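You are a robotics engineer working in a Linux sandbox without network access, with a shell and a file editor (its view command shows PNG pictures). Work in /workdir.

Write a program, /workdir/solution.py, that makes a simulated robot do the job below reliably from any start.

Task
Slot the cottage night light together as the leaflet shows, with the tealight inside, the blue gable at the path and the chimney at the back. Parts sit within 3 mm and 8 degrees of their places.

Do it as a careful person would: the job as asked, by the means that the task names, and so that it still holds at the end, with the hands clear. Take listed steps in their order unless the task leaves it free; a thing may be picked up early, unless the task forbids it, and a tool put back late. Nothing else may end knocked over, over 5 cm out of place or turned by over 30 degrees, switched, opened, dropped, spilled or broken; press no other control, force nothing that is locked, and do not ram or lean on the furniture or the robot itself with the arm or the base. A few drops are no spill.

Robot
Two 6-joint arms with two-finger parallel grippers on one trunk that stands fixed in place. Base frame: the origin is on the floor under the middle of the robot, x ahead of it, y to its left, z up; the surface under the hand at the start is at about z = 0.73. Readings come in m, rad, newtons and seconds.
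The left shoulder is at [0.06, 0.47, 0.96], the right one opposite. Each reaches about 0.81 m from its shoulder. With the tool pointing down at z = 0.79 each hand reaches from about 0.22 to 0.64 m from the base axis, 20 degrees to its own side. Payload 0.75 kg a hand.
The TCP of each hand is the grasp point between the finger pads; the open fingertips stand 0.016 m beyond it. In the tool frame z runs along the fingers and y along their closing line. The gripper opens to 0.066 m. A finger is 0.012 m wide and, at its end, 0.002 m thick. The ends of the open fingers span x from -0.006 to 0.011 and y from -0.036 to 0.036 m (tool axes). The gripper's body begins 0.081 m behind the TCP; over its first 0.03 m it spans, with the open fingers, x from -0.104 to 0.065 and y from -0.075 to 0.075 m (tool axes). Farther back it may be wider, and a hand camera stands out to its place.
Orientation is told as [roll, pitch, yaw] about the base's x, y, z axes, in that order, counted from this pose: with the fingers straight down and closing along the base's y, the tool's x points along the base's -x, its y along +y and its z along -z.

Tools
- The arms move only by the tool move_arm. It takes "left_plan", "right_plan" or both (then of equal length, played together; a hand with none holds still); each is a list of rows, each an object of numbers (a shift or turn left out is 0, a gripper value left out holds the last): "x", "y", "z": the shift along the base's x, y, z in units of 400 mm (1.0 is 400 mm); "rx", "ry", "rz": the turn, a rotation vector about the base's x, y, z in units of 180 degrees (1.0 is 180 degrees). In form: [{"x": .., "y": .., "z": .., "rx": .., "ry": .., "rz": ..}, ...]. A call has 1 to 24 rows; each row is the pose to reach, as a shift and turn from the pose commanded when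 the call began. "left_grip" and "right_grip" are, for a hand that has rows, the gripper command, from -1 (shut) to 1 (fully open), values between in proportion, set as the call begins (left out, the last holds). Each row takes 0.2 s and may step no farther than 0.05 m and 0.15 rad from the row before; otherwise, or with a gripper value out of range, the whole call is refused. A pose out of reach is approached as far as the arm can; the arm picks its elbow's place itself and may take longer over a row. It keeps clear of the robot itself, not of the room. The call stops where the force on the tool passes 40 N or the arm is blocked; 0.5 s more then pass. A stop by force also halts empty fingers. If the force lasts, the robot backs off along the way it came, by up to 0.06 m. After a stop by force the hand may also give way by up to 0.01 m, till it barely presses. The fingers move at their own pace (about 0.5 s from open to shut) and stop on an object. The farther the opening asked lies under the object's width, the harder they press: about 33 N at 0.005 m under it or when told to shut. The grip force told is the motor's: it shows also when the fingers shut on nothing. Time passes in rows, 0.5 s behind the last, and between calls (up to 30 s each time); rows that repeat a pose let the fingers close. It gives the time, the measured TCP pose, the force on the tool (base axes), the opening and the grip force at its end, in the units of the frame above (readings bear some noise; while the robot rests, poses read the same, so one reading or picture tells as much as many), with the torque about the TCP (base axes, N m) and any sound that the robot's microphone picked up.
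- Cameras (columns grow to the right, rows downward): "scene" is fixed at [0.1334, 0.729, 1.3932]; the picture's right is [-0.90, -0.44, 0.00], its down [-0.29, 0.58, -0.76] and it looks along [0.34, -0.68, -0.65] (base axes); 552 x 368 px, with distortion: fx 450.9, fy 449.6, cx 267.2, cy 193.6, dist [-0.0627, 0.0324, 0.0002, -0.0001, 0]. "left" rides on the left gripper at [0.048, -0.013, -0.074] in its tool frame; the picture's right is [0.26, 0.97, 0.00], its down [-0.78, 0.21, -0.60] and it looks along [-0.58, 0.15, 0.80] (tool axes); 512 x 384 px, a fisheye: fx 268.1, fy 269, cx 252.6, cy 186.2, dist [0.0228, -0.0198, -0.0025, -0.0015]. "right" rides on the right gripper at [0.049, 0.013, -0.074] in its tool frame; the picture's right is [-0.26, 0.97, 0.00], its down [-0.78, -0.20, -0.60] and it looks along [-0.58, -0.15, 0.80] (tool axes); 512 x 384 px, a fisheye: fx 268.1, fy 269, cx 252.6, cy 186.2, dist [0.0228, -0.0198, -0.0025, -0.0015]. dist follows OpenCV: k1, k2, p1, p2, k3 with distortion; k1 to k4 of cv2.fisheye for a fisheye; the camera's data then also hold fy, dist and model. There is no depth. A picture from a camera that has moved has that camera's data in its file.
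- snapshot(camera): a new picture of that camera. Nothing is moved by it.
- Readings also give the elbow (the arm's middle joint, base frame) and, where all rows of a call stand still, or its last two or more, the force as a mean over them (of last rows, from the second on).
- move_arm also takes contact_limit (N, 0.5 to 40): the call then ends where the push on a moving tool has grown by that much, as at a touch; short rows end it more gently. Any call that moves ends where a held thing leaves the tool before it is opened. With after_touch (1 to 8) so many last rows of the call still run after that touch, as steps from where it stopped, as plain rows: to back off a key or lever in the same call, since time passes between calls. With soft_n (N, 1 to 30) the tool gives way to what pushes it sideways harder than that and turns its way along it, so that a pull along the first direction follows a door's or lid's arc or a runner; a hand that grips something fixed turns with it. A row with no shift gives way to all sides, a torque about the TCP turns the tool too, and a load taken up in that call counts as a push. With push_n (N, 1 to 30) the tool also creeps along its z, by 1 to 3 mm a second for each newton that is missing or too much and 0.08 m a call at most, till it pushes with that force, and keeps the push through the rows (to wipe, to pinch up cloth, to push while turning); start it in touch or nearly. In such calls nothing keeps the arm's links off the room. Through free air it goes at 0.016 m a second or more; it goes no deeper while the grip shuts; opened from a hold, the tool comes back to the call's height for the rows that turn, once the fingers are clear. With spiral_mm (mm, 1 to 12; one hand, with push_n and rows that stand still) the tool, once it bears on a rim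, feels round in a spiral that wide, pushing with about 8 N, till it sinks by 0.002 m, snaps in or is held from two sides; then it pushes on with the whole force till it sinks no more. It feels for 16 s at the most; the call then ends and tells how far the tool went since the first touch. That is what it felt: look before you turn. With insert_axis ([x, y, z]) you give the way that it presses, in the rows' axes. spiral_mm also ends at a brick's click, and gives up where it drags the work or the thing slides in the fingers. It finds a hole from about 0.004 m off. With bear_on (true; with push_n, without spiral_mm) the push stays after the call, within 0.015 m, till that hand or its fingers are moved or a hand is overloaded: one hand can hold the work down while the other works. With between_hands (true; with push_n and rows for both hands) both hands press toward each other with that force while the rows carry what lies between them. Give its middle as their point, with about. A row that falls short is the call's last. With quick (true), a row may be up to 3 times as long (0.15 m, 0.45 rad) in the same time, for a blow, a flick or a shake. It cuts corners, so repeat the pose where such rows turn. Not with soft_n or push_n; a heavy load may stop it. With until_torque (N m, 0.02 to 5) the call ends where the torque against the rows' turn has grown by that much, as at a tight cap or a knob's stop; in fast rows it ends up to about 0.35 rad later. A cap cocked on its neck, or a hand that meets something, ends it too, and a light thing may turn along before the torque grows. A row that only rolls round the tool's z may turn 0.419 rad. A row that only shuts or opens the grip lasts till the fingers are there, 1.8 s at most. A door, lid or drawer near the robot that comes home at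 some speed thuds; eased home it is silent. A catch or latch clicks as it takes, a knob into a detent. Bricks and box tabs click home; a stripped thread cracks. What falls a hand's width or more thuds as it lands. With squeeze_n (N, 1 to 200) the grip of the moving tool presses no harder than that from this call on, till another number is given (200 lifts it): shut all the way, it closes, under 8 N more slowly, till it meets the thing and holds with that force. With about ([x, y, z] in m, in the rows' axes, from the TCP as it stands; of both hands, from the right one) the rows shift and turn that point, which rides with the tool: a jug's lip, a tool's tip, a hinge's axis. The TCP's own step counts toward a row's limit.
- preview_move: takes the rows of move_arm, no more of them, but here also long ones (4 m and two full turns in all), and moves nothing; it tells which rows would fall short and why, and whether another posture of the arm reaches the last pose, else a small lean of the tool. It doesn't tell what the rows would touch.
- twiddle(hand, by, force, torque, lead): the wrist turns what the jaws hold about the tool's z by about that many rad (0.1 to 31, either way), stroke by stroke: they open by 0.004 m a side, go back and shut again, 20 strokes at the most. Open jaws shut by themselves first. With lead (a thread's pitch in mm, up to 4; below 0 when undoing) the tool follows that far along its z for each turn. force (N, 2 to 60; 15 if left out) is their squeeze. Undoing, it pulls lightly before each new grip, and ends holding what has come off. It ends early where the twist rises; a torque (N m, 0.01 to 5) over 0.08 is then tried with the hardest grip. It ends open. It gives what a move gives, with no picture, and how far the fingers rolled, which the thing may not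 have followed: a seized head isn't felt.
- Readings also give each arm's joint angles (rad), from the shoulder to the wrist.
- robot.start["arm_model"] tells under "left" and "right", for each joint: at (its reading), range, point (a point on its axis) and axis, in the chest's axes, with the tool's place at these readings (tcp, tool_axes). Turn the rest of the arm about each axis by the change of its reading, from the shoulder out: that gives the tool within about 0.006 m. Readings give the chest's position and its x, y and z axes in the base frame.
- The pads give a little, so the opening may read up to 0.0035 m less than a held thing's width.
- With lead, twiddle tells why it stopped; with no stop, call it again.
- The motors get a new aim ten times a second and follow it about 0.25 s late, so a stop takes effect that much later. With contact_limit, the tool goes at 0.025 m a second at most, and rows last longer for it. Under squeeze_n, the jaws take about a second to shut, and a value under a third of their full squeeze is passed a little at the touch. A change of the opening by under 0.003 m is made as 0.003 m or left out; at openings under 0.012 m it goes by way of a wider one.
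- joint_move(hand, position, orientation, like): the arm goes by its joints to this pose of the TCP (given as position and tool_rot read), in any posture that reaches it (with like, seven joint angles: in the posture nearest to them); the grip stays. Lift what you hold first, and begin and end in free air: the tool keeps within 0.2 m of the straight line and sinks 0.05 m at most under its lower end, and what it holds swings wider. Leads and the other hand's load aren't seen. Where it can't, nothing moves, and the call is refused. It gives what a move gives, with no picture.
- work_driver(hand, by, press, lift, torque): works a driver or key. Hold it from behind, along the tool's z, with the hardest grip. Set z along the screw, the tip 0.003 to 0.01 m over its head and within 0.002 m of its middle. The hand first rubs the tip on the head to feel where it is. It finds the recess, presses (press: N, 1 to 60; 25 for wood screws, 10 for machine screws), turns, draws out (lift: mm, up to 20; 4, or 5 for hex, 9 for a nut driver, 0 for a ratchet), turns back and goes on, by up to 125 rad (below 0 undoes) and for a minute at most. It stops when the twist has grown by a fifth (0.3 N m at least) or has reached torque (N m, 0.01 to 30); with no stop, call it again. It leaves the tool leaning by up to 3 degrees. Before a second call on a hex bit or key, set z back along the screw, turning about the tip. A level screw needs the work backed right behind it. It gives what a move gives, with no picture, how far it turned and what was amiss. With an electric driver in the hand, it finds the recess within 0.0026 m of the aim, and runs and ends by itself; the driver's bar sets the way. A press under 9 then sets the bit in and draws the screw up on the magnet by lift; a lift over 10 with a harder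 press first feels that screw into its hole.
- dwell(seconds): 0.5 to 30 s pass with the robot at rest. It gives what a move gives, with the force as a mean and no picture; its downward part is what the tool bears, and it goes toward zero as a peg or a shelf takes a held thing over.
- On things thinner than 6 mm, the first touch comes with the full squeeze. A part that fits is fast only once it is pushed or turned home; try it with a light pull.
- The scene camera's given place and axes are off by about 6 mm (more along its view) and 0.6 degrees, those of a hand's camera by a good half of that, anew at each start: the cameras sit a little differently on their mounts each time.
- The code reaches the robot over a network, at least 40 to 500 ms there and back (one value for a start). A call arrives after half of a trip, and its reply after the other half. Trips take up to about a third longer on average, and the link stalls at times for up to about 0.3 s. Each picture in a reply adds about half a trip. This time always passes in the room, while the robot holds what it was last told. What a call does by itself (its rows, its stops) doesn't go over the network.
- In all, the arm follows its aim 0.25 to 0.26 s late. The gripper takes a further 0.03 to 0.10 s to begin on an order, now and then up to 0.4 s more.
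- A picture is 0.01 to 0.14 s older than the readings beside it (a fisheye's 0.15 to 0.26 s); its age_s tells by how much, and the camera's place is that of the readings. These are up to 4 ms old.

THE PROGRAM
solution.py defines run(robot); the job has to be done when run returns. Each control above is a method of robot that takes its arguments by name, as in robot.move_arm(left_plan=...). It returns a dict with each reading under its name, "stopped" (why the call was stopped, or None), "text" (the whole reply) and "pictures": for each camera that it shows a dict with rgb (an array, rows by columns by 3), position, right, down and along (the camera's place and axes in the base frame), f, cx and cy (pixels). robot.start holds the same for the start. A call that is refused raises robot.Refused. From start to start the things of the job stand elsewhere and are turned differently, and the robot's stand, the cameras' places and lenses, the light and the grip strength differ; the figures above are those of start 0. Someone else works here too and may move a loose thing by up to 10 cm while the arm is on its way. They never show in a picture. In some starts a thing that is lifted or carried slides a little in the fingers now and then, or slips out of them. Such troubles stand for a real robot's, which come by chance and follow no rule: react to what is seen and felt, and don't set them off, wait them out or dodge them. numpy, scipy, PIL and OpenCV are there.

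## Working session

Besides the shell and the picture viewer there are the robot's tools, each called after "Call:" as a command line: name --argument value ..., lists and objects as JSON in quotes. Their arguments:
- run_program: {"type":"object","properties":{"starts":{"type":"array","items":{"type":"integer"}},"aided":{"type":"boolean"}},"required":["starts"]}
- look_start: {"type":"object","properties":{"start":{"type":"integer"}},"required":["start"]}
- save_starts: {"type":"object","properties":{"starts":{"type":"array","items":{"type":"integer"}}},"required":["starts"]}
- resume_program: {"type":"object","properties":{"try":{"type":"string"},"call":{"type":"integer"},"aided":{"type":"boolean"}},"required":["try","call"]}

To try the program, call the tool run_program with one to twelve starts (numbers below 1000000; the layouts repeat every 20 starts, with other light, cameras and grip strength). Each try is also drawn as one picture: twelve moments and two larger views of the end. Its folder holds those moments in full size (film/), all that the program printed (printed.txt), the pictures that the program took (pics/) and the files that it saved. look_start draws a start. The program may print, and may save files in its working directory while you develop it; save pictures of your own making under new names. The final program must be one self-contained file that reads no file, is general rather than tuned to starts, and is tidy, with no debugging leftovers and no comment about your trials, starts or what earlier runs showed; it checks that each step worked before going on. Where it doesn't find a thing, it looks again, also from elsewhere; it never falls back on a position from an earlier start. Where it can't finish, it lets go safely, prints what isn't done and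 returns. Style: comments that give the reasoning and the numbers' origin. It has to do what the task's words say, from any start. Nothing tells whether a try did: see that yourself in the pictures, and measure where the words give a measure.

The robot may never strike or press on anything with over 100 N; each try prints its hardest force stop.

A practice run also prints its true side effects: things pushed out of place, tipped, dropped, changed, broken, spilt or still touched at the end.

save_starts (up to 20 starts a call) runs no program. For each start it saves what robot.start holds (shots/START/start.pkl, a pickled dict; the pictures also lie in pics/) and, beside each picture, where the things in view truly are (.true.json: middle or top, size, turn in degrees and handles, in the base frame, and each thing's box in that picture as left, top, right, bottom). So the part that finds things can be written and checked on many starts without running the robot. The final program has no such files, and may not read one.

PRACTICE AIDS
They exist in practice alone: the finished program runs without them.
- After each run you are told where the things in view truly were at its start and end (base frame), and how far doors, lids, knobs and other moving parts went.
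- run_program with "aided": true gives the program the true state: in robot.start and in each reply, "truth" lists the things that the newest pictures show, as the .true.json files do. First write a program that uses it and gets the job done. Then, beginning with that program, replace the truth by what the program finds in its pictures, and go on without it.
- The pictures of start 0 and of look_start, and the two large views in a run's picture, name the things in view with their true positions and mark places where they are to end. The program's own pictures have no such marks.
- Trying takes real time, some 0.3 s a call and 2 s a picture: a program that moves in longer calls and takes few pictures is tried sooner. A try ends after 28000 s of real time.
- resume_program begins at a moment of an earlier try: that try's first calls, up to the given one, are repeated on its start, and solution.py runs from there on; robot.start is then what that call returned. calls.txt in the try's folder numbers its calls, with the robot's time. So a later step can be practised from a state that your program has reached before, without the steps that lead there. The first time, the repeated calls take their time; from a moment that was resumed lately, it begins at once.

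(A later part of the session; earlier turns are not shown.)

View /workdir/v/all0.png

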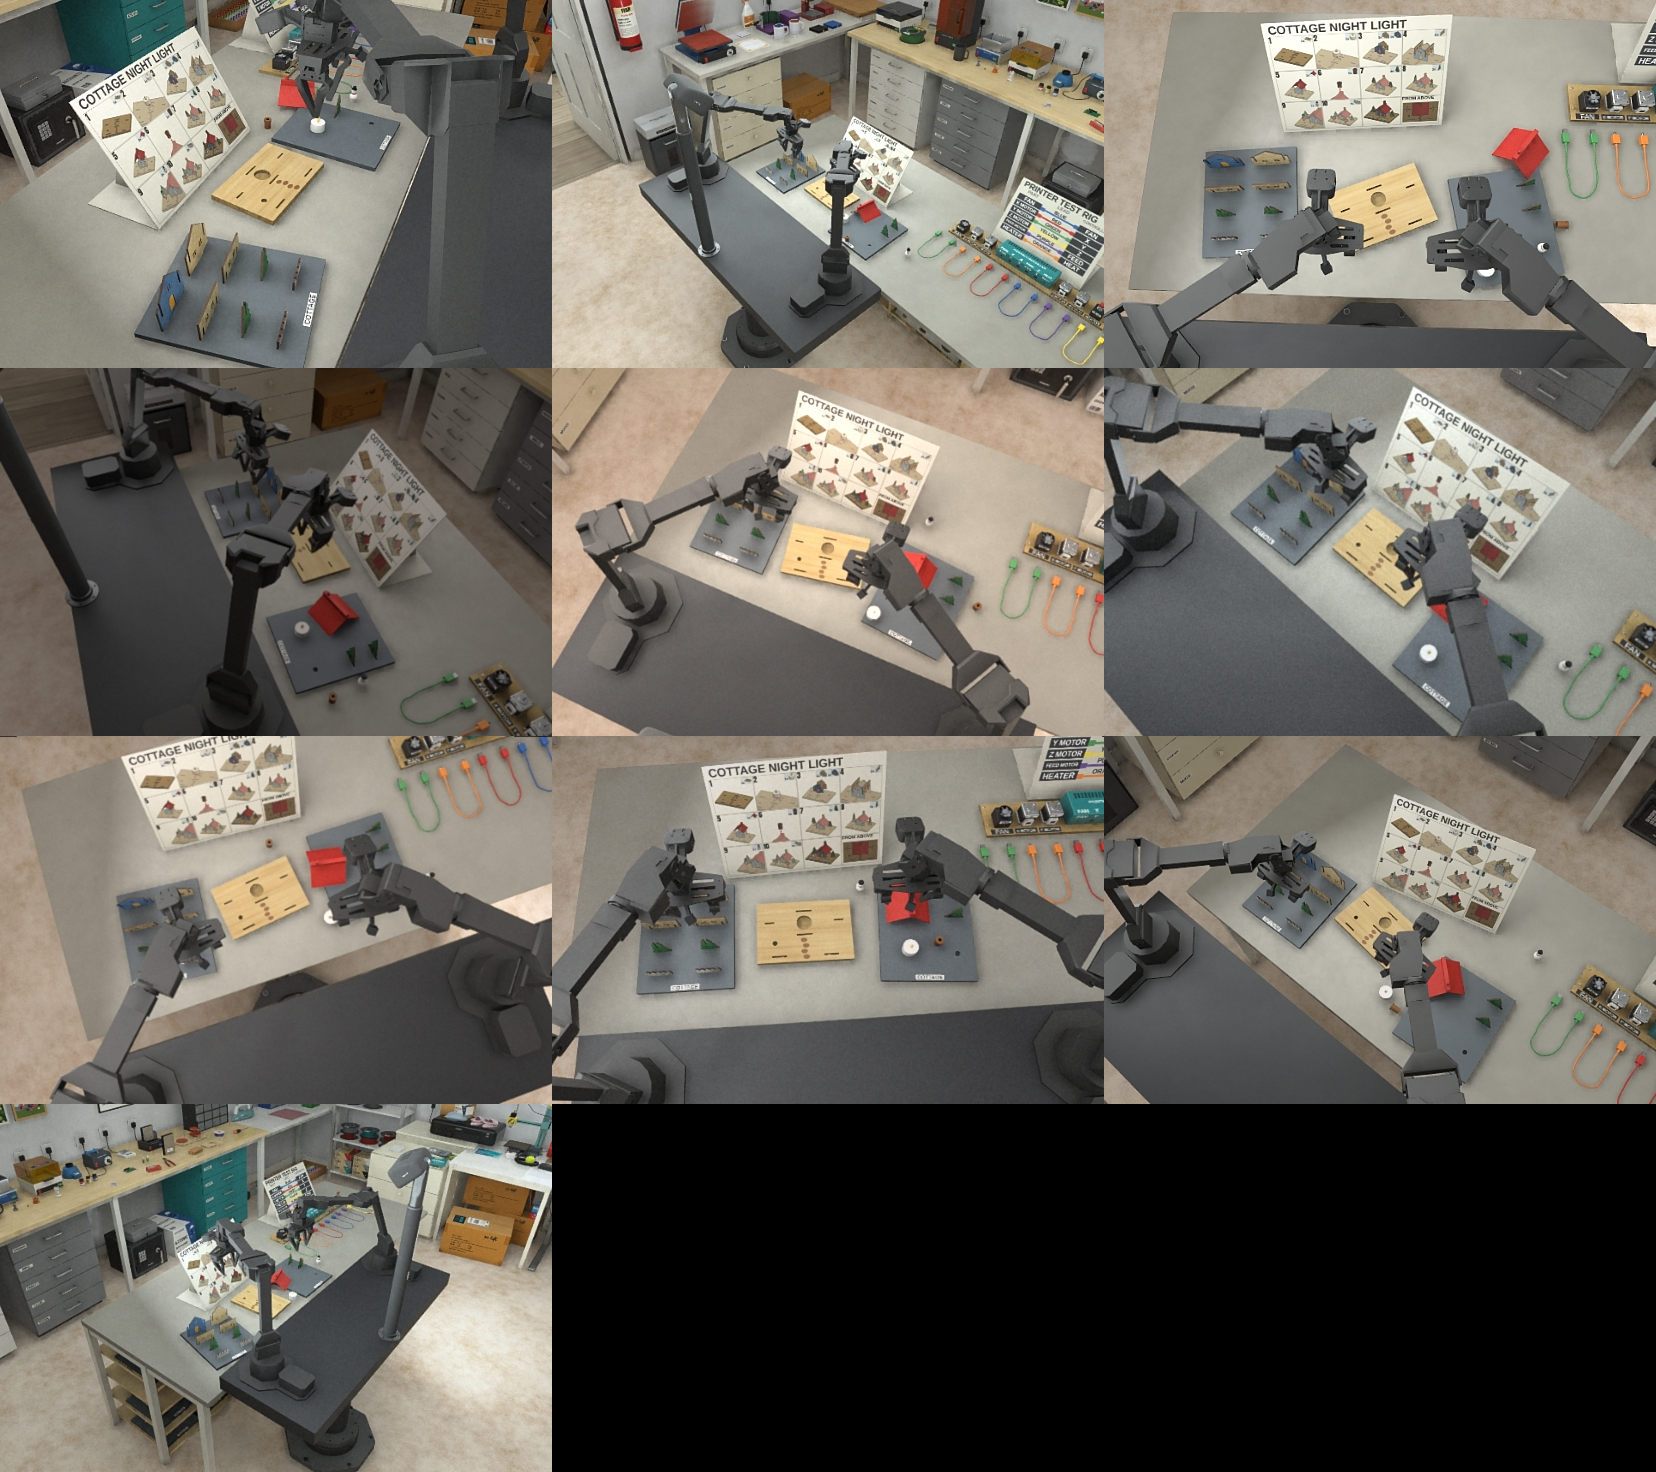

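View /workdir/v/all1.png

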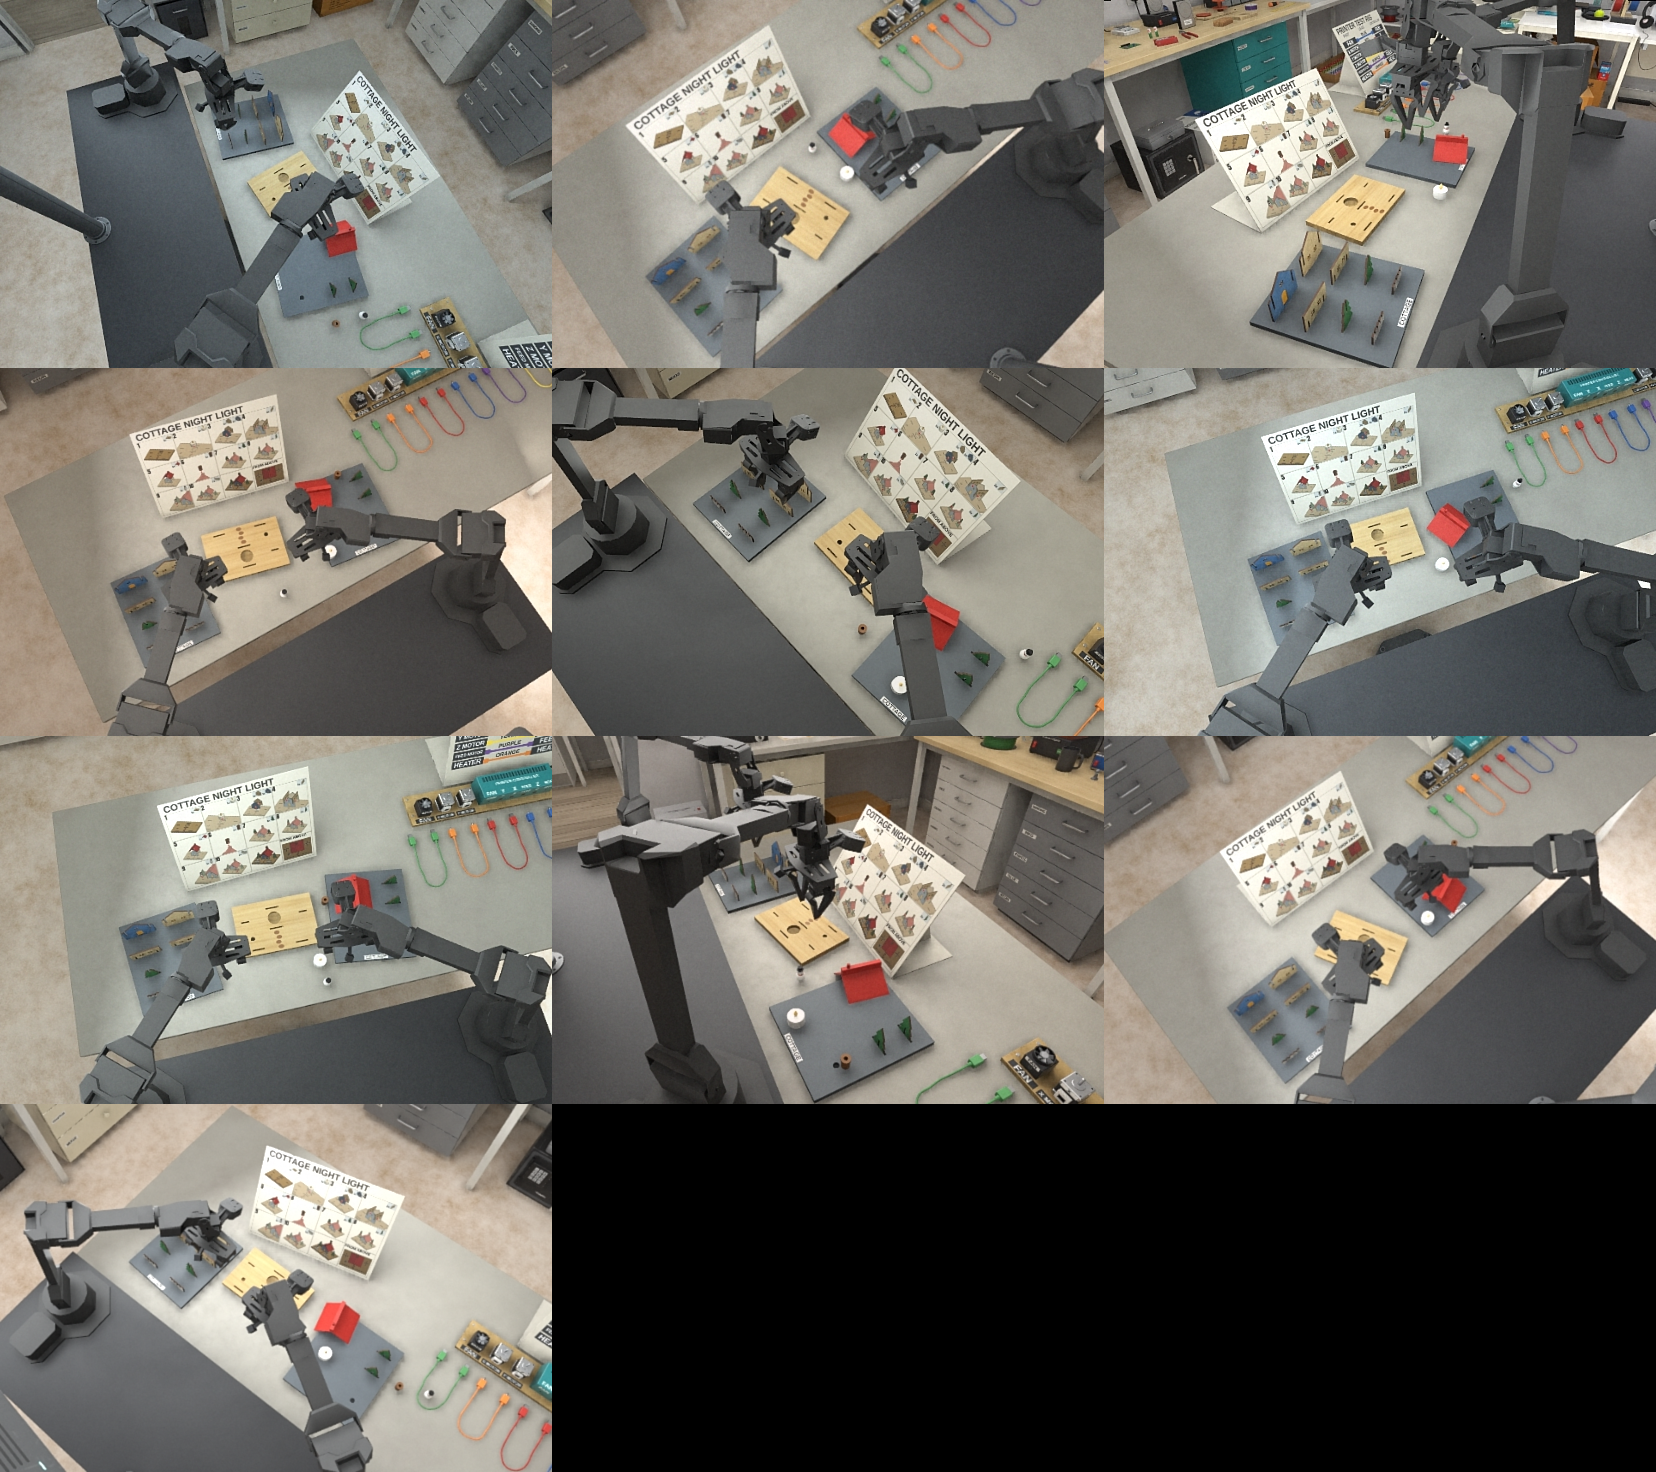

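View /workdir/runs/002_start1/pics/000_scene.png

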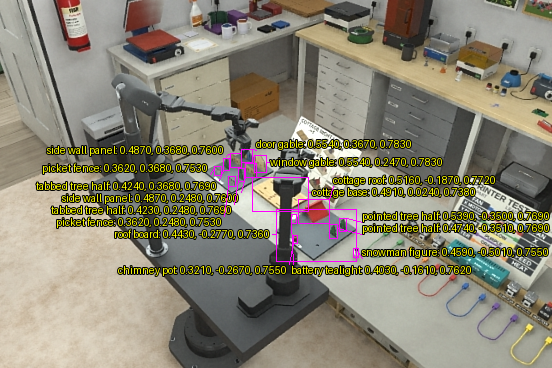

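```bash
cd /workdir; mkdir -p dev; cat > dev/x_base.py <<'EOF'
import numpy as np, cv2, pickle, time, os
from scipy.spatial.transform import Rotation as Rot
R0=np.diag([-1.,1,-1])
def rpy2R(r): return Rot.from_euler('xyz',r).as_matrix()@R0
def R2rpy(R): return Rot.from_matrix(R@R0).as_euler('xyz')
def ori(yaw,pitch=0,roll=0): return rpy2R(np.radians([roll,pitch,yaw]))
LOG=[]
class Arm:
    def __init__(s,robot,h):
        s.r=robot; s.h=h; s.last=robot.start
        s.p=np.array(robot.start[h+'_position']); s.R=rpy2R(robot.start[h+'_tool_rot'])
    def go(s,p,R=None,grip=None,step=0.04,hold=0,**kw):
        p=np.array(p,float); R=s.R if R is None else R
        rv=Rot.from_matrix(R@s.R.T).as_rotvec(); d=p-s.p
        n=max(1,int(np.ceil(max(np.linalg.norm(d)/step,np.linalg.norm(rv)/0.14))))
        if n+hold>24:
            s.go(s.p+d/2,Rot.from_rotvec(rv/2).as_matrix()@s.R,grip,step,**kw); return s.go(p,R,grip,step,hold,**kw)
        rows=[dict(zip(('x','y','z','rx','ry','rz'),map(float,np.r_[d*min(1,(i+1)/n)/0.4,rv*min(1,(i+1)/n)/np.pi]))) for i in range(n+hold)]
        a={s.h+'_plan':rows}
        if grip is not None: a[s.h+'_grip']=grip
        o=s.r.move_arm(**a,**kw); s.p=p; s.R=R; s.last=o
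        e=np.array(o[s.h+'_position'])-p; er=Rot.from_matrix(rpy2R(o[s.h+'_tool_rot'])@R.T).as_rotvec()
        print(s.h,'t',o['time_s'],'cmd',p.round(4),'err mm',(e*1000).round(1),'deg',np.degrees(er).round(2),'F',o[s.h+'_contact_force'],'op',o[s.h+'_opening'],o['stopped'],list(o.get('pictures',{})))
        return o
    def snap(s,tag='',cam=None):
        o=s.r.snapshot(camera=cam or s.h); LOG.append((tag,o,s.last if 0 else None)); return o
def save(name='log.pkl'):
    pickle.dump(LOG,open(name,'wb'))
EOF
cat dev/x_base.py > solution.py; cat >> solution.py <<'EOF'
def run(robot):
    print(os.getcwd(), os.cpu_count(), [a for a in dir(robot) if not a.startswith('_')], cv2.__version__, np.__version__)
    L=Arm(robot,'left'); Rr=Arm(robot,'right')
    o=Rr.go([0.40,-0.35,0.98],ori(0)); print(o['text']); print([k for k in o])
    o=Rr.snap(); print(o['text']); print([k for k in o]); 
    o=L.go([0.42,0.05,0.92],ori(0)); L.snap('base')
    for y in (0.13,0.05,-0.03,-0.11):
        L.go([0.56,y,0.96],ori(0,-25)); L.snap('leaf')
        L.go([0.62,y,0.96],ori(0,-25)); L.snap('leaf')
        L.go([0.58,y,0.87],ori(0,-25)); L.snap('leaf')
    print(o['text'])
    save()
EOF
python3 - <<'EOF'
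import json,numpy as np,cv2
c=json.load(open('/workdir/shots/0/pics/000_scene.json'))
K=np.array([[c['f'],0,c['cx']],[0,c['fy'],c['cy']],[0,0,1]])
for uv in [(160,229),(249,132),(88,203)]:
    x,y=cv2.undistortPoints(np.array([[uv]],float),K,np.array(c['dist']))[0,0]
    d=x*np.array(c['right'])+y*np.array(c['down'])+np.array(c['along']);p=np.array(c['position'])
    print(p+d*(0.73-p[2])/d[2])
for uv,yy in [((69,102),0.17),((193,27),-0.17)]:
    x,y=cv2.undistortPoints(np.array([[uv]],float),K,np.array(c['dist']))[0,0]
    d=x*np.array(c['right'])+y*np.array(c['down'])+np.array(c['along']);p=np.array(c['position'])
    print(p+d*(yy-p[1])/d[1])
EOF
```

```text
[0.62531245 0.23675545 0.73      ]
[ 0.63320747 -0.17031165  0.73      ]
[0.81904558 0.24233637 0.73      ]
[0.87092517 0.17       0.93452604]
[ 0.78050896 -0.17        0.99263716]
```

Call:
run_program --starts '[0]' --aided true

```text
start 0: the program ran to its end; ended at 19 s after 28 calls; force stops 0; side effects: none; picture: runs/003_start0/film.png
truly, at the start (base frame, m): cottage base middle [0.483, -0.01, 0.738], turned -95.0 degrees; door gable middle [0.476, 0.388, 0.783], turned -78.0 degrees; side wall panel middle [0.41, 0.374, 0.76], turned -78.0 degrees; tabbed tree half middle [0.348, 0.36, 0.769], turned -78.0 degrees; picket fence middle [0.288, 0.348, 0.753], turned -78.0 degrees; window gable middle [0.501, 0.27, 0.783], turned -78.0 degrees; side wall panel middle [0.435, 0.256, 0.76], turned -78.0 degrees; tabbed tree half middle [0.373, 0.243, 0.769], turned -78.0 degrees; picket fence middle [0.313, 0.23, 0.753], turned -78.0 degrees; pointed tree half middle [0.443, -0.36, 0.769], turned -91.0 degrees; pointed tree half middle [0.508, -0.361, 0.769], turned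 -91.0 degrees; battery tealight middle [0.464, -0.259, 0.762], turned -98.0 degrees; cottage roof middle [0.583, -0.396, 0.772], turned -73.0 degrees; chimney pot middle [0.596, -0.224, 0.743], turned 88.0 degrees; snowman figure middle [0.432, -0.471, 0.755], turned -146.0 degrees; roof board middle [0.415, -0.284, 0.736], turned -91.0 degrees
truly, at the end (base frame, m): cottage base middle [0.483, -0.01, 0.738], turned -95.0 degrees; door gable middle [0.476, 0.388, 0.783], turned -78.0 degrees; side wall panel middle [0.41, 0.374, 0.76], turned -78.0 degrees; tabbed tree half middle [0.348, 0.36, 0.769], turned -78.0 degrees; picket fence middle [0.288, 0.348, 0.753], turned -78.0 degrees; window gable middle [0.501, 0.27, 0.783], turned -78.0 degrees; side wall panel middle [0.435, 0.256, 0.76], turned -78.0 degrees; tabbed tree half middle [0.373, 0.243, 0.769], turned -78.0 degrees; picket fence middle [0.313, 0.23, 0.753], turned -78.0 degrees; pointed tree half middle [0.443, -0.36, 0.769], turned -91.0 degrees; pointed tree half middle [0.508, -0.361, 0.769], turned -91.0 degrees; battery tealight middle [0.464, -0.259, 0.762], turned -98.0 degrees; cottage roof middle [0.583, -0.396, 0.772], turned -73.0 degrees; chimney pot middle [0.596, -0.224, 0.743], turned 88.0 degrees; snowman figure middle [0.432, -0.471, 0.755], turned -146.0 degrees; roof board middle [0.415, -0.284, 0.736], turned -91.0 degrees
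'chest position', 'chest axes', 'truth', 'pictures']
taken
['stopped', 'text', 'taken', 'truth', 'pictures']
left t 2.7 cmd [0.42 0.05 0.92] err mm [-5.1  4.4 -0.1] deg [0.52 0.29 0.23] F [-11.1, 12.1, -1.4] op 0.0661 None []
left t 4.4 cmd [0.56 0.13 0.96] err mm [ -3.3   2.6 -17.1] deg [ 0.85  2.08 -0.03] F [6.4, -5.7, -2.2] op 0.0661 None []
left t 5.6 cmd [0.62 0.13 0.96] err mm [-6.5  3.1 -4.3] deg [-0.05  0.59 -0.14] F [-6.9, 5.6, 0.2] op 0.0661 None []
left t 7.2 cmd [0.58 0.13 0.87] err mm [ -9.2   1.6 -14.4] deg [ 0.26  1.51 -0.17] F [16.6, -12.5, -3.2] op 0.0661 None []
left t 8.8 cmd [0.56 0.05 0.96] err mm [ -5.8   8.8 -14.8] deg [ 0.26  0.71 -0.4 ] F [-1.6, 2.1, 0.3] op 0.0661 None []
left t 9.7 cmd [0.62 0.05 0.96] err mm [-65.3   8.  -15.3] deg [ 0.11  0.59 -0.47] F [0.7, -1.2, -1.0] op 0.0661 None []
left t 11.2 cmd [0.58 0.05 0.87] err mm [-68.3  10.9 -25.9] deg [ 0.95  1.5  -0.21] F [15.3, -16.2, -4.8] op 0.0661 None []
left t 12.5 cmd [ 0.56 -0.03  0.96] err mm [-60.9  31.5 -38.6] deg [ 0.37  0.42 -0.63] F [-3.1, 4.3, 2.0] op 0.0661 None []
left t 13.4 cmd [ 0.62 -0.03  0.96] err mm [-119.7   30.8  -43.6] deg [ 0.37  0.42 -0.52] F [0.5, -1.5, -1.5] op 0.0661 None []
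left t 14.9 cmd [ 0.58 -0.03  0.87] err mm [-121.1   35.9  -50.8] deg [ 1.1  1.1 -0.3] F [12.9, -19.0, -4.1] op 0.0661 None []
left t 16.3 cmd [ 0.56 -0.11  0.96] err mm [-111.2   66.9  -73.9] deg [ 0.21  0.02 -0.48] F [-3.2, 4.9, -0.2] op 0.0661 None []
left t 17.2 cmd [ 0.62 -0.11  0.96] err mm [-170.    67.1  -74.6] deg [ 0.1  -0.1  -0.47] F [0.9, -0.7, -0.3] op 0.0661 None []
left t 18.6 cmd [ 0.58 -0.11  0.87] err mm [-172.3   72.7  -87.6] deg [ 1.2   0.81 -0.37] F [9.7, -20.5, -4.5] op 0.0661 None []
time_s: 2.7
left_position: [0.4149, 0.0544, 0.9199]
left_tool_rot: [0.009, 0.005, 0.004]
left_contact_force: [-11.1, 12.1, -1.4]
left_wrist_torque: [0.19, 0.23, 0.06]
left_opening: 0.0661
left_grasp_force: 0.2
left_joint angles: [0.864, 0.756, 0.0, 0.876, -0.002, 1.52, 0.867]
left_elbow: [0.222, 0.281, 1.1381]
right_position: [0.4003, -0.3491, 0.978]
right_tool_rot: [0.002, 0.014, 0.0]
right_contact_force: [7.8, 2.9, 1.0]
right_wrist_torque: [-0.14, 0.16, 0.02]
right_opening: 0.0661
right_grasp_force: 0.1
right_joint angles: [0.339, 0.049, 0.0, 1.787, 0.007, 1.318, 0.337]
right_elbow: [0.13, -0.4451, 1.257]
left joints allow a turn about the tool's z of: [3.84, -2.094]
chest position: [-0.0002, 0.0001, 0.9601]
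chest axes: [[1.0, 0.0, 0.0], [0.0, 1.0, 0.0], [0.0, 0.0, 1.0]]
```

```bash
cd /workdir; ls -R runs/003_start0 | head -50; head -c 2500 runs/003_start0/printed.txt; cat runs/003_start0/calls.txt | head -5 | cut -c1-300; cat runs/003_start0/pics/*01*left*.json | head -c 600
```

```text
runs/003_start0:
calls.txt
film
film.png
log.pkl
pics
printed.txt
solution.py

runs/003_start0/film:
00_0s.png
01_0s.png
02_6s.png
03_6s.png
04_6s.png
05_11s.png
06_11s.png
07_16s.png
08_16s.png
09_16s.png
10_19s.png
11_19s.png

runs/003_start0/pics:
000_left.json
000_left.png
000_right.json
000_right.png
000_scene.json
000_scene.png
002_right.json
002_right.png
004_left.json
004_left.png
006_left.json
006_left.png
009_left.json
009_left.png
011_left.json
011_left.png
013_left.json
013_left.png
015_left.json
015_left.png
018_left.json
018_left.png
020_left.json
020_left.png
022_left.json
022_left.png
/workdir/runs/003_start0 2 ['Refused', 'start'] 4.12.0 2.3.5
right t 1.2 cmd [ 0.4  -0.35  0.98] err mm [ 0.7  0.9 -1.4] deg [ 0.    0.69 -0.11] F [8.8, 2.3, 2.4] op 0.0661 None []
time_s: 1.2
left_position: [0.3399, 0.0943, 1.0359]
left_tool_rot: [0.014, 0.011, -0.006]
left_contact_force: [-3.8, 4.4, -3.1]
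left_wrist_torque: [-0.21, -0.23, 0.02]
left_opening: 0.0661
left_grasp_force: 0.0
left_joint angles: [0.93, 0.407, 0.0, 1.086, 0.0, 1.669, 0.925]
left_elbow: [0.163, 0.3312, 1.2121]
right_position: [0.4007, -0.3491, 0.9786]
right_tool_rot: [0.0, 0.012, -0.002]
right_contact_force: [8.8, 2.3, 2.4]
right_wrist_torque: [-0.11, 0.17, 0.02]
right_opening: 0.0661
right_grasp_force: 0.0
right_joint angles: [0.339, 0.051, 0.0, 1.785, 0.005, 1.319, 0.337]
right_elbow: [0.13, -0.4451, 1.257]
right joints allow a turn about the tool's z of: [2.618, -3.316]
chest position: [-0.0002, 0.0001, 0.9601]
chest axes: [[1.0, 0.0, 0.0], [0.0, 1.0, 0.0], [0.0, 0.0, 1.0]]
['stopped', 'text', 'time_s', 'left_position', 'left_tool_rot', 'left_contact_force', 'left_wrist_torque', 'left_opening', 'left_grasp_force', 'left_joint angles', 'left_elbow', 'right_position', 'right_tool_rot', 'right_contact_force', 'right_wrist_torque', 'right_opening', 'right_grasp_force', 'right_joint angles', 'right_elbow', "right joints allow a turn about the tool's z of", 'chest position', 'chest axes', 'truth', 'pictures']
taken
['stopped', 'text', 'taken', 'truth', 'pictures']
left t 2.7 cmd [0.42 0.05 0.92] err mm [-5.1  4.4 -0.1] deg [0.52 0.29 0.23] F [-11.1, 12.1, -1.4] op 0.0661 None []
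left t 4.4 cmd [0.56 0.13 0.96] err mm [ -3.3   2.6 -17.1] deg [ 0.85  2.08 -0.03] F [6.4, -5.7, -2.2] op 0.0661 None []
left t 5.6 cmd [0.62 0.13 0.96] err mm [-6.5  3.1 -4.3] deg [-0.05  0.59 -0.14] F [-6.9, 5.6, 0.2] op 0.0661 None []
left t 7.2 cmd [0.58 0.13 0.87] err mm [ -9.2   1.6 -14.4] deg [ 0.26  1.51 -0.17] F [16.6, -12.5, -3.2] op 0.0661 None []
left t 8.8 cmd [0.56 0.05 0.96] err mm [ -5.8   8.8 -14.8] deg [ 0.26  0.71 -0.4 ] F [-1.6, 2.1, 0.3] op 0.0661 None []
left t 9.7 cmd [0.62 0.05 0.96] err mm [-65.3   8.  -15.3] deg [ 0.11  0.59 -0.47] F [0.7, -1.2, -1.0] op 0.0661 None []
left t 11.2 cmd [0.58 0.05 0.87] err mm [-68.3  10.9 -25.9] deg [ 0.95  1.5  -0.21] F [15.3, -16.2, -4.8] op 0.0661 None []
left t 12.5 cmd [ 0.56 -0.03  0.96] err mm [-60.9  31.5 -38.6] deg [ 0.37  0.42 -0.63] F [-3.1, 4.3, 2.0] op 0.0661 None []
left t 13.4 cmd [ 0.62 -0.03  0.96] err mm [-119.7   30.8  -43.6] deg [1 1.2 s move_arm
2 1.3 s snapshot
3 2.7 s move_arm
4 2.8 s snapshot
5 4.4 s move_arm
{"position": [0.495, 0.1192, 0.9025], "right": [-0.2327, 0.968, -0.0935], "down": [0.4762, 0.1972, 0.8569], "along": [0.848, 0.1548, -0.5069], "f": 268.1, "cx": 252.6, "cy": 186.2, "fy": 269.0, "dist": [0.0228, -0.0198, -0.0025, -0.0015], "model": "fisheye", "age_s": 0.229}{"position": [0.4783, 0.046, 0.9926], "right": [-0.2263, 0.9687, -0.1015], "down": [0.4632, 0.1986, 0.8637], "along": [0.8569, 0.1484, -0.4937], "f": 268.1, "cx": 252.6, "cy": 186.2, "fy": 269.0, "dist": [0.0228, -0.0198, -0.0025, -0.0015], "model": "fisheye", "age_s": 0.252}{"position": [0.4788, 0.0454, 0.9916], "right": [-
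```

View /workdir/runs/003_start0/film.png

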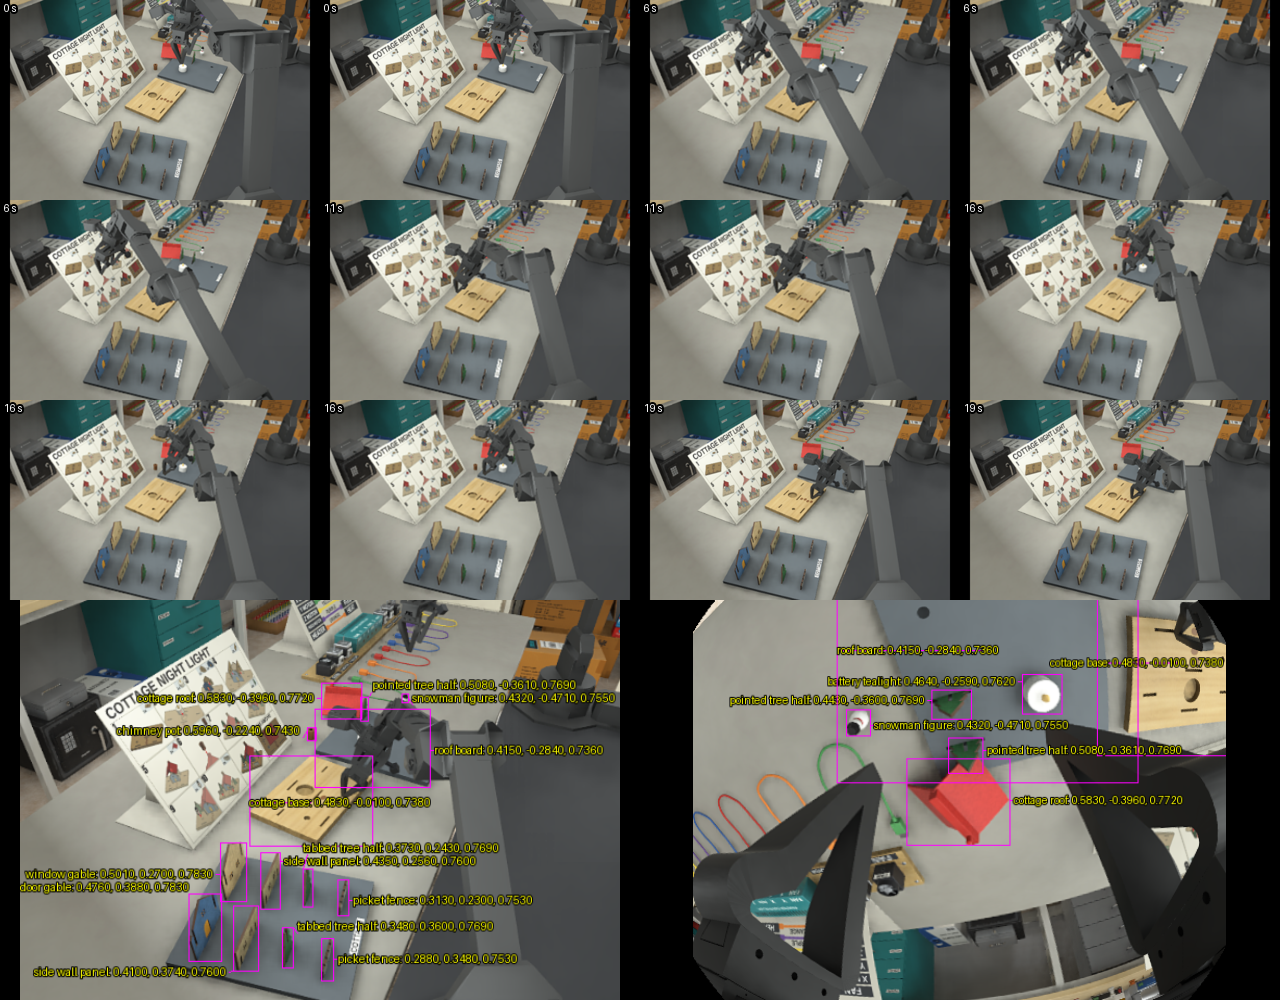

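```bash
cd /workdir; python3 -c "
import pickle,numpy as np
from PIL import Image
L=pickle.load(open('runs/003_start0/log.pkl','rb'))
print(len(L), L[0][1]['taken'])
W=Image.new('RGB',(2048,1536))
for k,i in enumerate([1,3,4,7]):
    im=list(L[i][1]['pictures'].values())[0]['rgb']
    W.paste(Image.fromarray(im).rotate(180).resize((1024,768),Image.LANCZOS),((k%2)*1024,(k//2)*768))
W.save('v/a.png')
"
```

```text
14 
```

View /workdir/v/a.png

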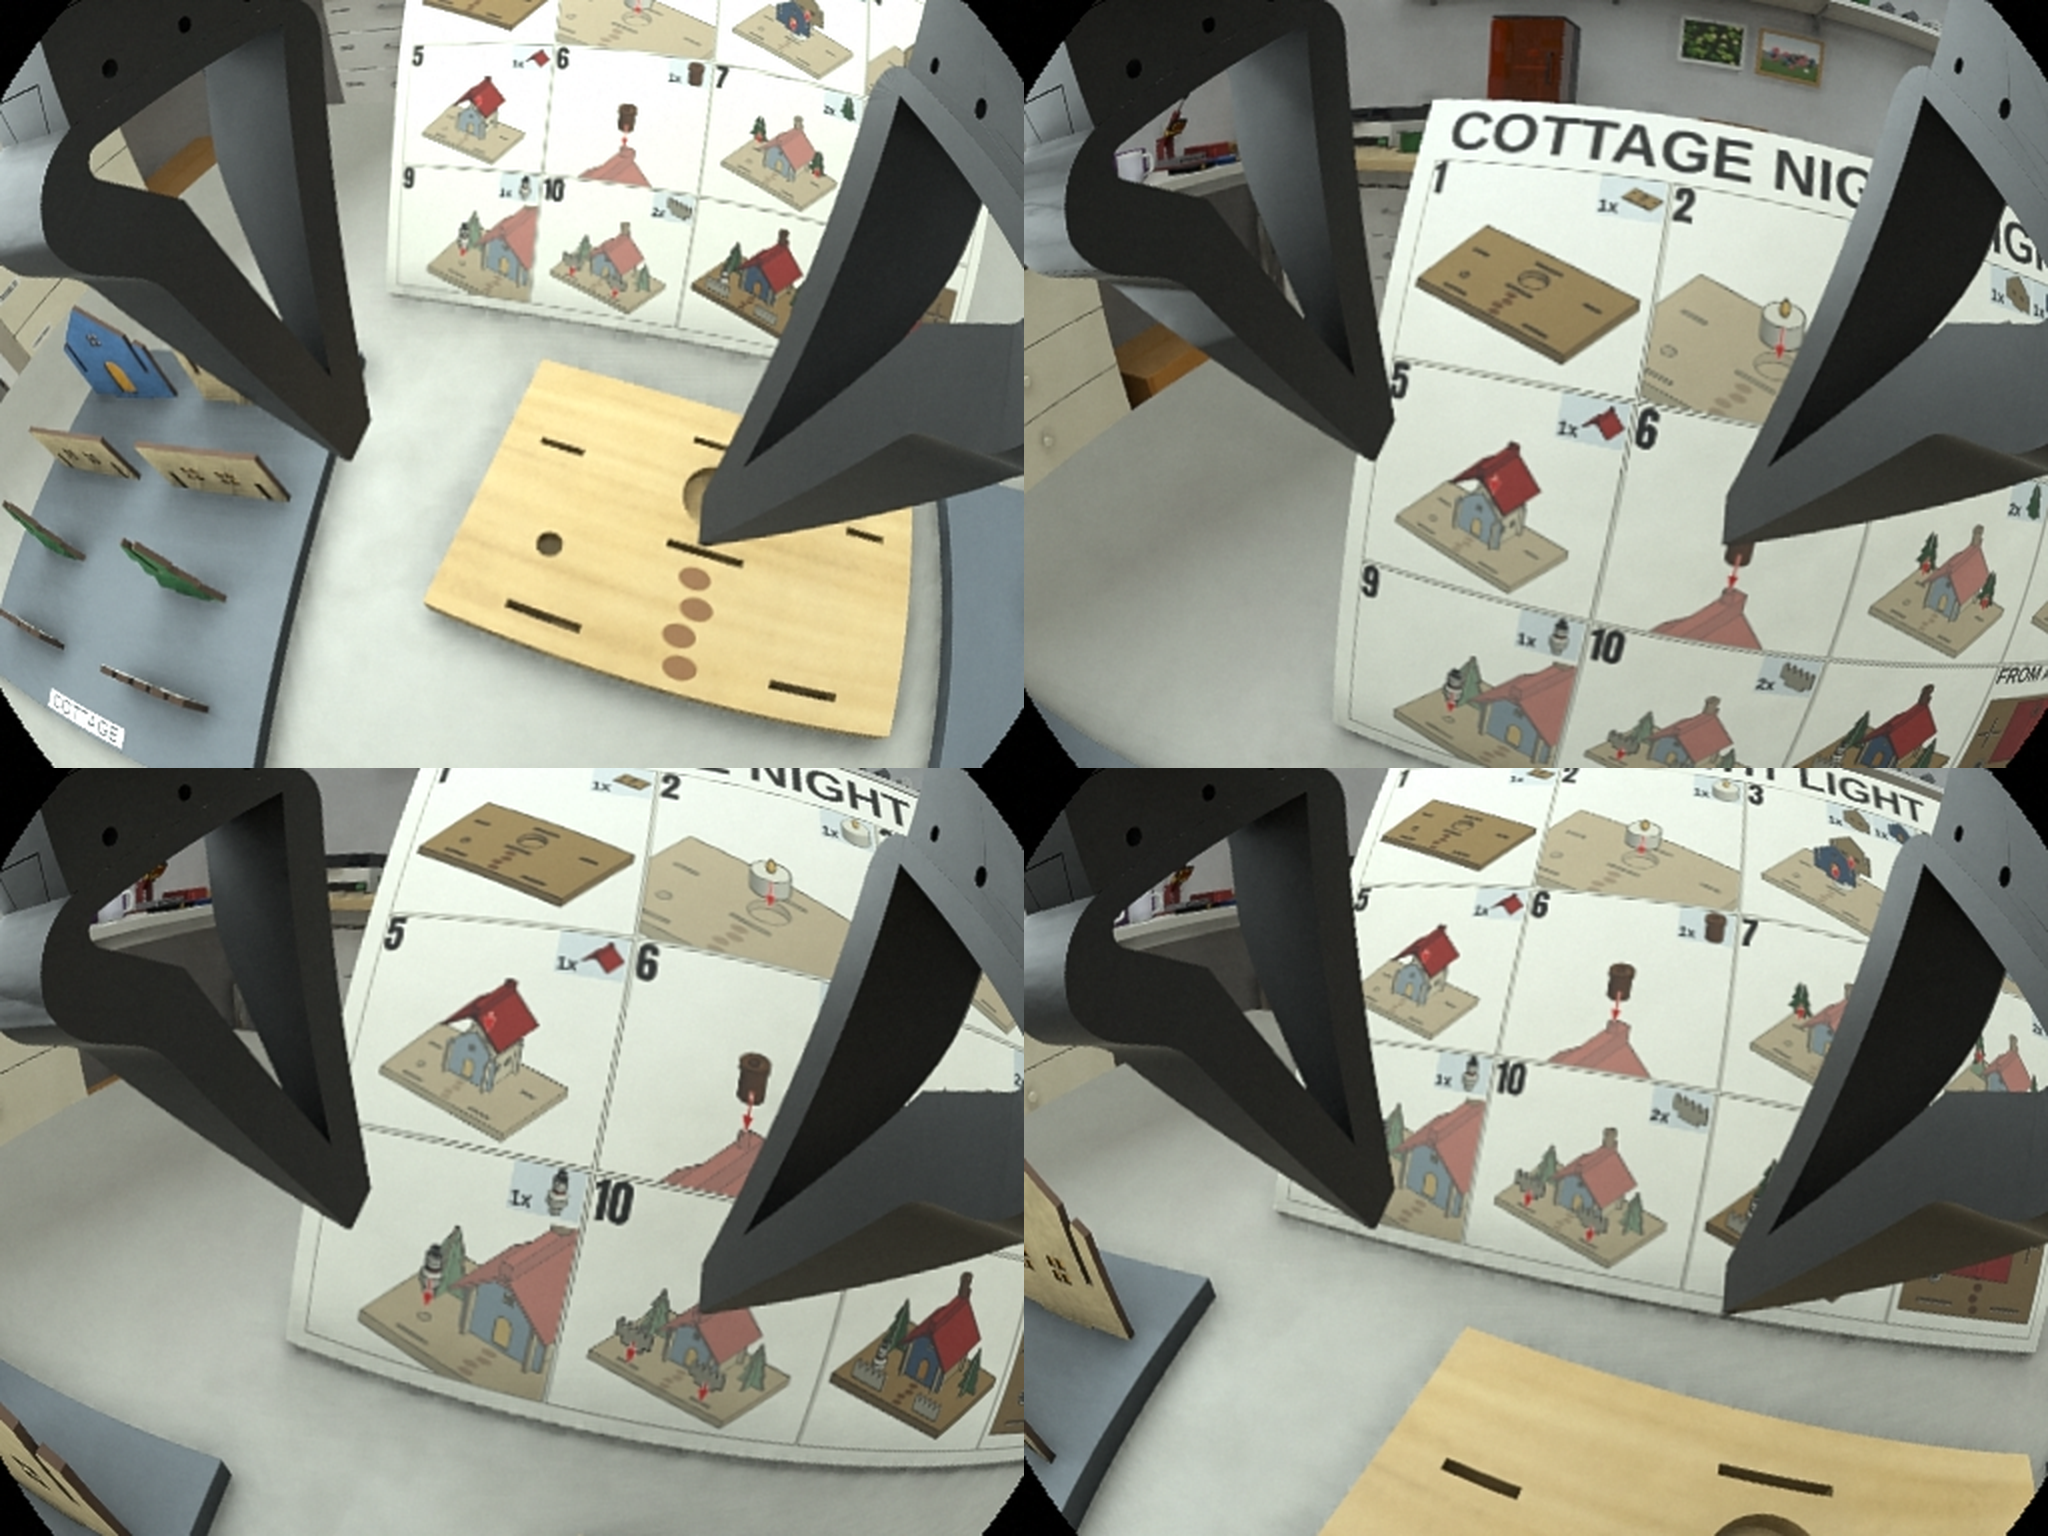

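```bash
cd /workdir; python3 -c "
import pickle,numpy as np
for s in range(20):
    d=pickle.load(open(f'shots/{s}/start.pkl','rb'))
    m=d['arm_model']
    P=np.array(m['left']['point']);
    c=d['pictures']['left'];r=d['pictures']['right']
    print(s,d['chest position'],m['left']['point'][1],m['right']['point'][1],np.linalg.norm(P[3]-P[1]).round(4),np.linalg.norm(P[5]-P[3]).round(4),np.linalg.norm(m['left']['tcp']-P[5]).round(4),d['left_position'],d['right_position'],c['f'],c['cx'],c['cy'],c['rgb'].shape,d['pictures']['scene']['rgb'].shape,c.get('model'),r['f'])
from scipy.spatial.transform import Rotation as Rot
for s in range(8):
    d=pickle.load(open(f'shots/{s}/start.pkl','rb'))
    for h in ('left','right'):
        R=Rot.from_euler('xyz',d[h+'_tool_rot']).as_matrix()@np.diag([-1,1,-1]);c=d['pictures'][h]
        print(s,h,(R.T@(c['position']-d[h+'_position'])).round(4),(R.T@c['right']).round(3),(R.T@c['along']).round(3),c['dist'])
"
```

```text
0 [-0.0002, 0.0001, 0.9601] [0.06, 0.47, 0.0] [0.06, -0.47, 0.0] 0.3059 0.3 0.1997 [0.3402, 0.0939, 1.0359] [0.4184, -0.2359, 0.9715] 268.1 252.6 186.2 (384, 512, 3) (368, 552, 3) fisheye 268.1
1 [-0.0001, -0.0001, 0.96] [0.06, 0.47, 0.0] [0.06, -0.47, 0.0] 0.3059 0.3 0.1997 [0.3276, 0.1326, 1.0129] [0.3741, -0.1838, 0.9865] 268.1 252.6 186.2 (384, 512, 3) (368, 552, 3) fisheye 268.1
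2 [0.0001, 0.0001, 0.9602] [0.06, 0.47, 0.0] [0.06, -0.47, 0.0] 0.3059 0.3 0.1997 [0.3392, 0.0946, 0.989] [0.3139, -0.1617, 1.045] 268.1 252.6 186.2 (384, 512, 3) (368, 552, 3) fisheye 268.1
3 [-0.0001, 0.0001, 0.9597] [0.06, 0.47, 0.0] [0.06, -0.47, 0.0] 0.3059 0.3 0.1997 [0.3319, 0.1193, 0.9927] [0.3843, -0.1598, 0.9694] 268.1 252.6 186.2 (384, 512, 3) (368, 552, 3) fisheye 268.1
4 [0.0001, -0.0, 0.96] [0.06, 0.47, 0.0] [0.06, -0.47, 0.0] 0.3058 0.3001 0.1997 [0.3572, 0.2159, 1.0431] [0.2767, -0.0821, 1.0694] 268.1 252.6 186.2 (384, 512, 3) (368, 552, 3) fisheye 268.1
5 [-0.0001, -0.0001, 0.9599] [0.06, 0.47, 0.0] [0.06, -0.47, 0.0] 0.3059 0.3 0.1997 [0.3873, 0.1538, 0.968] [0.3216, -0.1447, 1.0255] 268.1 252.6 186.2 (384, 512, 3) (368, 552, 3) fisheye 268.1
6 [0.0001, -0.0001, 0.96] [0.06, 0.47, 0.0] [0.06, -0.47, 0.0] 0.3059 0.3 0.1997 [0.3656, 0.1996, 0.9692] [0.3206, -0.1482, 1.0649] 268.1 252.6 186.2 (384, 512, 3) (368, 552, 3) fisheye 268.1
7 [-0.0001, -0.0, 0.9598] [0.06, 0.47, 0.0] [0.06, -0.47, 0.0] 0.3059 0.3 0.1997 [0.3929, 0.3181, 0.9776] [0.4006, -0.1119, 0.9665] 268.1 252.6 186.2 (384, 512, 3) (368, 552, 3) fisheye 268.1
8 [-0.0, 0.0, 0.9602] [0.06, 0.47, 0.0] [0.06, -0.47, 0.0] 0.3058 0.3 0.1997 [0.3596, 0.2121, 1.0112] [0.3931, -0.1377, 0.9674] 268.1 252.6 186.2 (384, 512, 3) (368, 552, 3) fisheye 268.1
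9 [0.0001, -0.0001, 0.9601] [0.06, 0.47, 0.0] [0.06, -0.47, 0.0] 0.3059 0.2999 0.1997 [0.4046, 0.2862, 1.059] [0.2828, -0.0568, 1.0563] 268.1 252.6 186.2 (384, 512, 3) (368, 552, 3) fisheye 268.1
10 [0.0001, 0.0, 0.9599] [0.06, 0.47, 0.0] [0.06, -0.47, 0.0] 0.3059 0.2999 0.1997 [0.2719, 0.0979, 1.072] [0.3762, -0.2434, 1.0502] 268.1 252.6 186.2 (384, 512, 3) (368, 552, 3) fisheye 268.1
11 [-0.0001, -0.0001, 0.9601] [0.06, 0.47, 0.0] [0.06, -0.47, 0.0] 0.3058 0.3 0.1997 [0.3337, 0.252, 1.016] [0.2859, -0.0352, 1.0478] 268.1 252.6 186.2 (384, 512, 3) (368, 552, 3) fisheye 268.1
12 [-0.0, 0.0, 0.9599] [0.06, 0.47, 0.0] [0.06, -0.47, 0.0] 0.3058 0.3 0.1997 [0.3237, 0.1426, 1.0529] [0.3375, -0.101, 0.9711] 268.1 252.6 186.2 (384, 512, 3) (368, 552, 3) fisheye 268.1
13 [-0.0001, 0.0, 0.96] [0.06, 0.47, 0.0] [0.06, -0.47, 0.0] 0.3059 0.3 0.1998 [0.3711, 0.191, 1.0127] [0.3344, -0.1109, 1.014] 268.1 252.6 186.2 (384, 512, 3) (368, 552, 3) fisheye 268.1
14 [-0.0001, -0.0001, 0.9599] [0.06, 0.47, 0.0] [0.06, -0.47, 0.0] 0.3058 0.3 0.1997 [0.3555, 0.2186, 1.0006] [0.3417, -0.0856, 1.0125] 268.1 252.6 186.2 (384, 512, 3) (368, 552, 3) fisheye 268.1
15 [-0.0001, -0.0001, 0.96] [0.06, 0.47, 0.0] [0.06, -0.47, 0.0] 0.3058 0.3 0.1997 [0.3203, 0.1473, 1.0291] [0.2664, -0.1108, 1.0637] 268.1 252.6 186.2 (384, 512, 3) (368, 552, 3) fisheye 268.1
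16 [-0.0, 0.0001, 0.9599] [0.06, 0.47, 0.0] [0.06, -0.47, 0.0] 0.3058 0.2999 0.1997 [0.3643, 0.2036, 0.9873] [0.3385, -0.0976, 1.0118] 268.1 252.6 186.2 (384, 512, 3) (368, 552, 3) fisheye 268.1
17 [0.0001, 0.0001, 0.96] [0.06, 0.47, 0.0] [0.06, -0.47, 0.0] 0.3059 0.3 0.1997 [0.3362, 0.1061, 0.9866] [0.3565, -0.2166, 0.9765] 268.1 252.6 186.2 (384, 512, 3) (368, 552, 3) fisheye 268.1
18 [0.0001, -0.0001, 0.9601] [0.06, 0.47, 0.0] [0.06, -0.47, 0.0] 0.3059 0.3 0.1997 [0.3218, 0.1455, 1.0395] [0.3945, -0.1343, 0.9712] 268.1 252.6 186.2 (384, 512, 3) (368, 552, 3) fisheye 268.1
19 [0.0, -0.0, 0.9599] [0.06, 0.47, 0.0] [0.06, -0.47, 0.0] 0.3058 0.3 0.1998 [0.3698, 0.1939, 0.9939] [0.2827, -0.0561, 1.0544] 268.1 252.6 186.2 (384, 512, 3) (368, 552, 3) fisheye 268.1
0 left [ 0.0495 -0.0133 -0.0742] [0.257 0.966 0.   ] [-0.576  0.153  0.803] [ 0.0228 -0.0198 -0.0025 -0.0015]
0 right [ 0.0479  0.0134 -0.0742] [-0.256  0.967  0.001] [-0.576 -0.153  0.803] [ 0.0228 -0.0198 -0.0025 -0.0015]
1 left [ 0.0479 -0.0134 -0.0741] [ 0.257  0.967 -0.001] [-0.577  0.154  0.802] [ 0.0228 -0.0198 -0.0025 -0.0015]
1 right [ 0.0493  0.013  -0.0744] [-0.257  0.967 -0.001] [-0.577 -0.152  0.802] [ 0.0228 -0.0198 -0.0025 -0.0015]
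2 left [ 0.0491 -0.0131 -0.0739] [0.257 0.966 0.002] [-0.576  0.151  0.803] [ 0.0228 -0.0198 -0.0025 -0.0015]
2 right [ 0.0483  0.013  -0.0743] [-0.255  0.967  0.   ] [-0.578 -0.153  0.802] [ 0.0228 -0.0198 -0.0025 -0.0015]
3 left [ 0.0481 -0.0136 -0.0739] [ 0.256  0.967 -0.001] [-0.576  0.154  0.803] [ 0.0228 -0.0198 -0.0025 -0.0015]
3 right [ 0.049   0.0126 -0.0744] [-0.256  0.967 -0.   ] [-0.576 -0.152  0.803] [ 0.0228 -0.0198 -0.0025 -0.0015]
4 left [ 0.0483 -0.0134 -0.0743] [0.255 0.967 0.001] [-0.578  0.151  0.802] [ 0.0228 -0.0198 -0.0025 -0.0015]
4 right [ 0.0491  0.0135 -0.0742] [-0.257  0.966  0.   ] [-0.579 -0.154  0.801] [ 0.0228 -0.0198 -0.0025 -0.0015]
5 left [ 0.048  -0.0125 -0.0742] [0.257 0.967 0.   ] [-0.578  0.153  0.801] [ 0.0228 -0.0198 -0.0025 -0.0015]
5 right [ 0.0487  0.0125 -0.0742] [-0.256  0.967  0.   ] [-0.578 -0.153  0.802] [ 0.0228 -0.0198 -0.0025 -0.0015]
6 left [ 0.0495 -0.0124 -0.0739] [0.256 0.967 0.   ] [-0.578  0.153  0.802] [ 0.0228 -0.0198 -0.0025 -0.0015]
6 right [ 0.048   0.0127 -0.0744] [-0.256  0.967 -0.   ] [-0.578 -0.153  0.801] [ 0.0228 -0.0198 -0.0025 -0.0015]
7 left [ 0.049  -0.0123 -0.0742] [ 0.255  0.967 -0.   ] [-0.575  0.152  0.804] [ 0.0228 -0.0198 -0.0025 -0.0015]
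7 right [ 0.0479  0.0126 -0.0741] [-0.257  0.966  0.001] [-0.575 -0.154  0.804] [ 0.0228 -0.0198 -0.0025 -0.0015]
```

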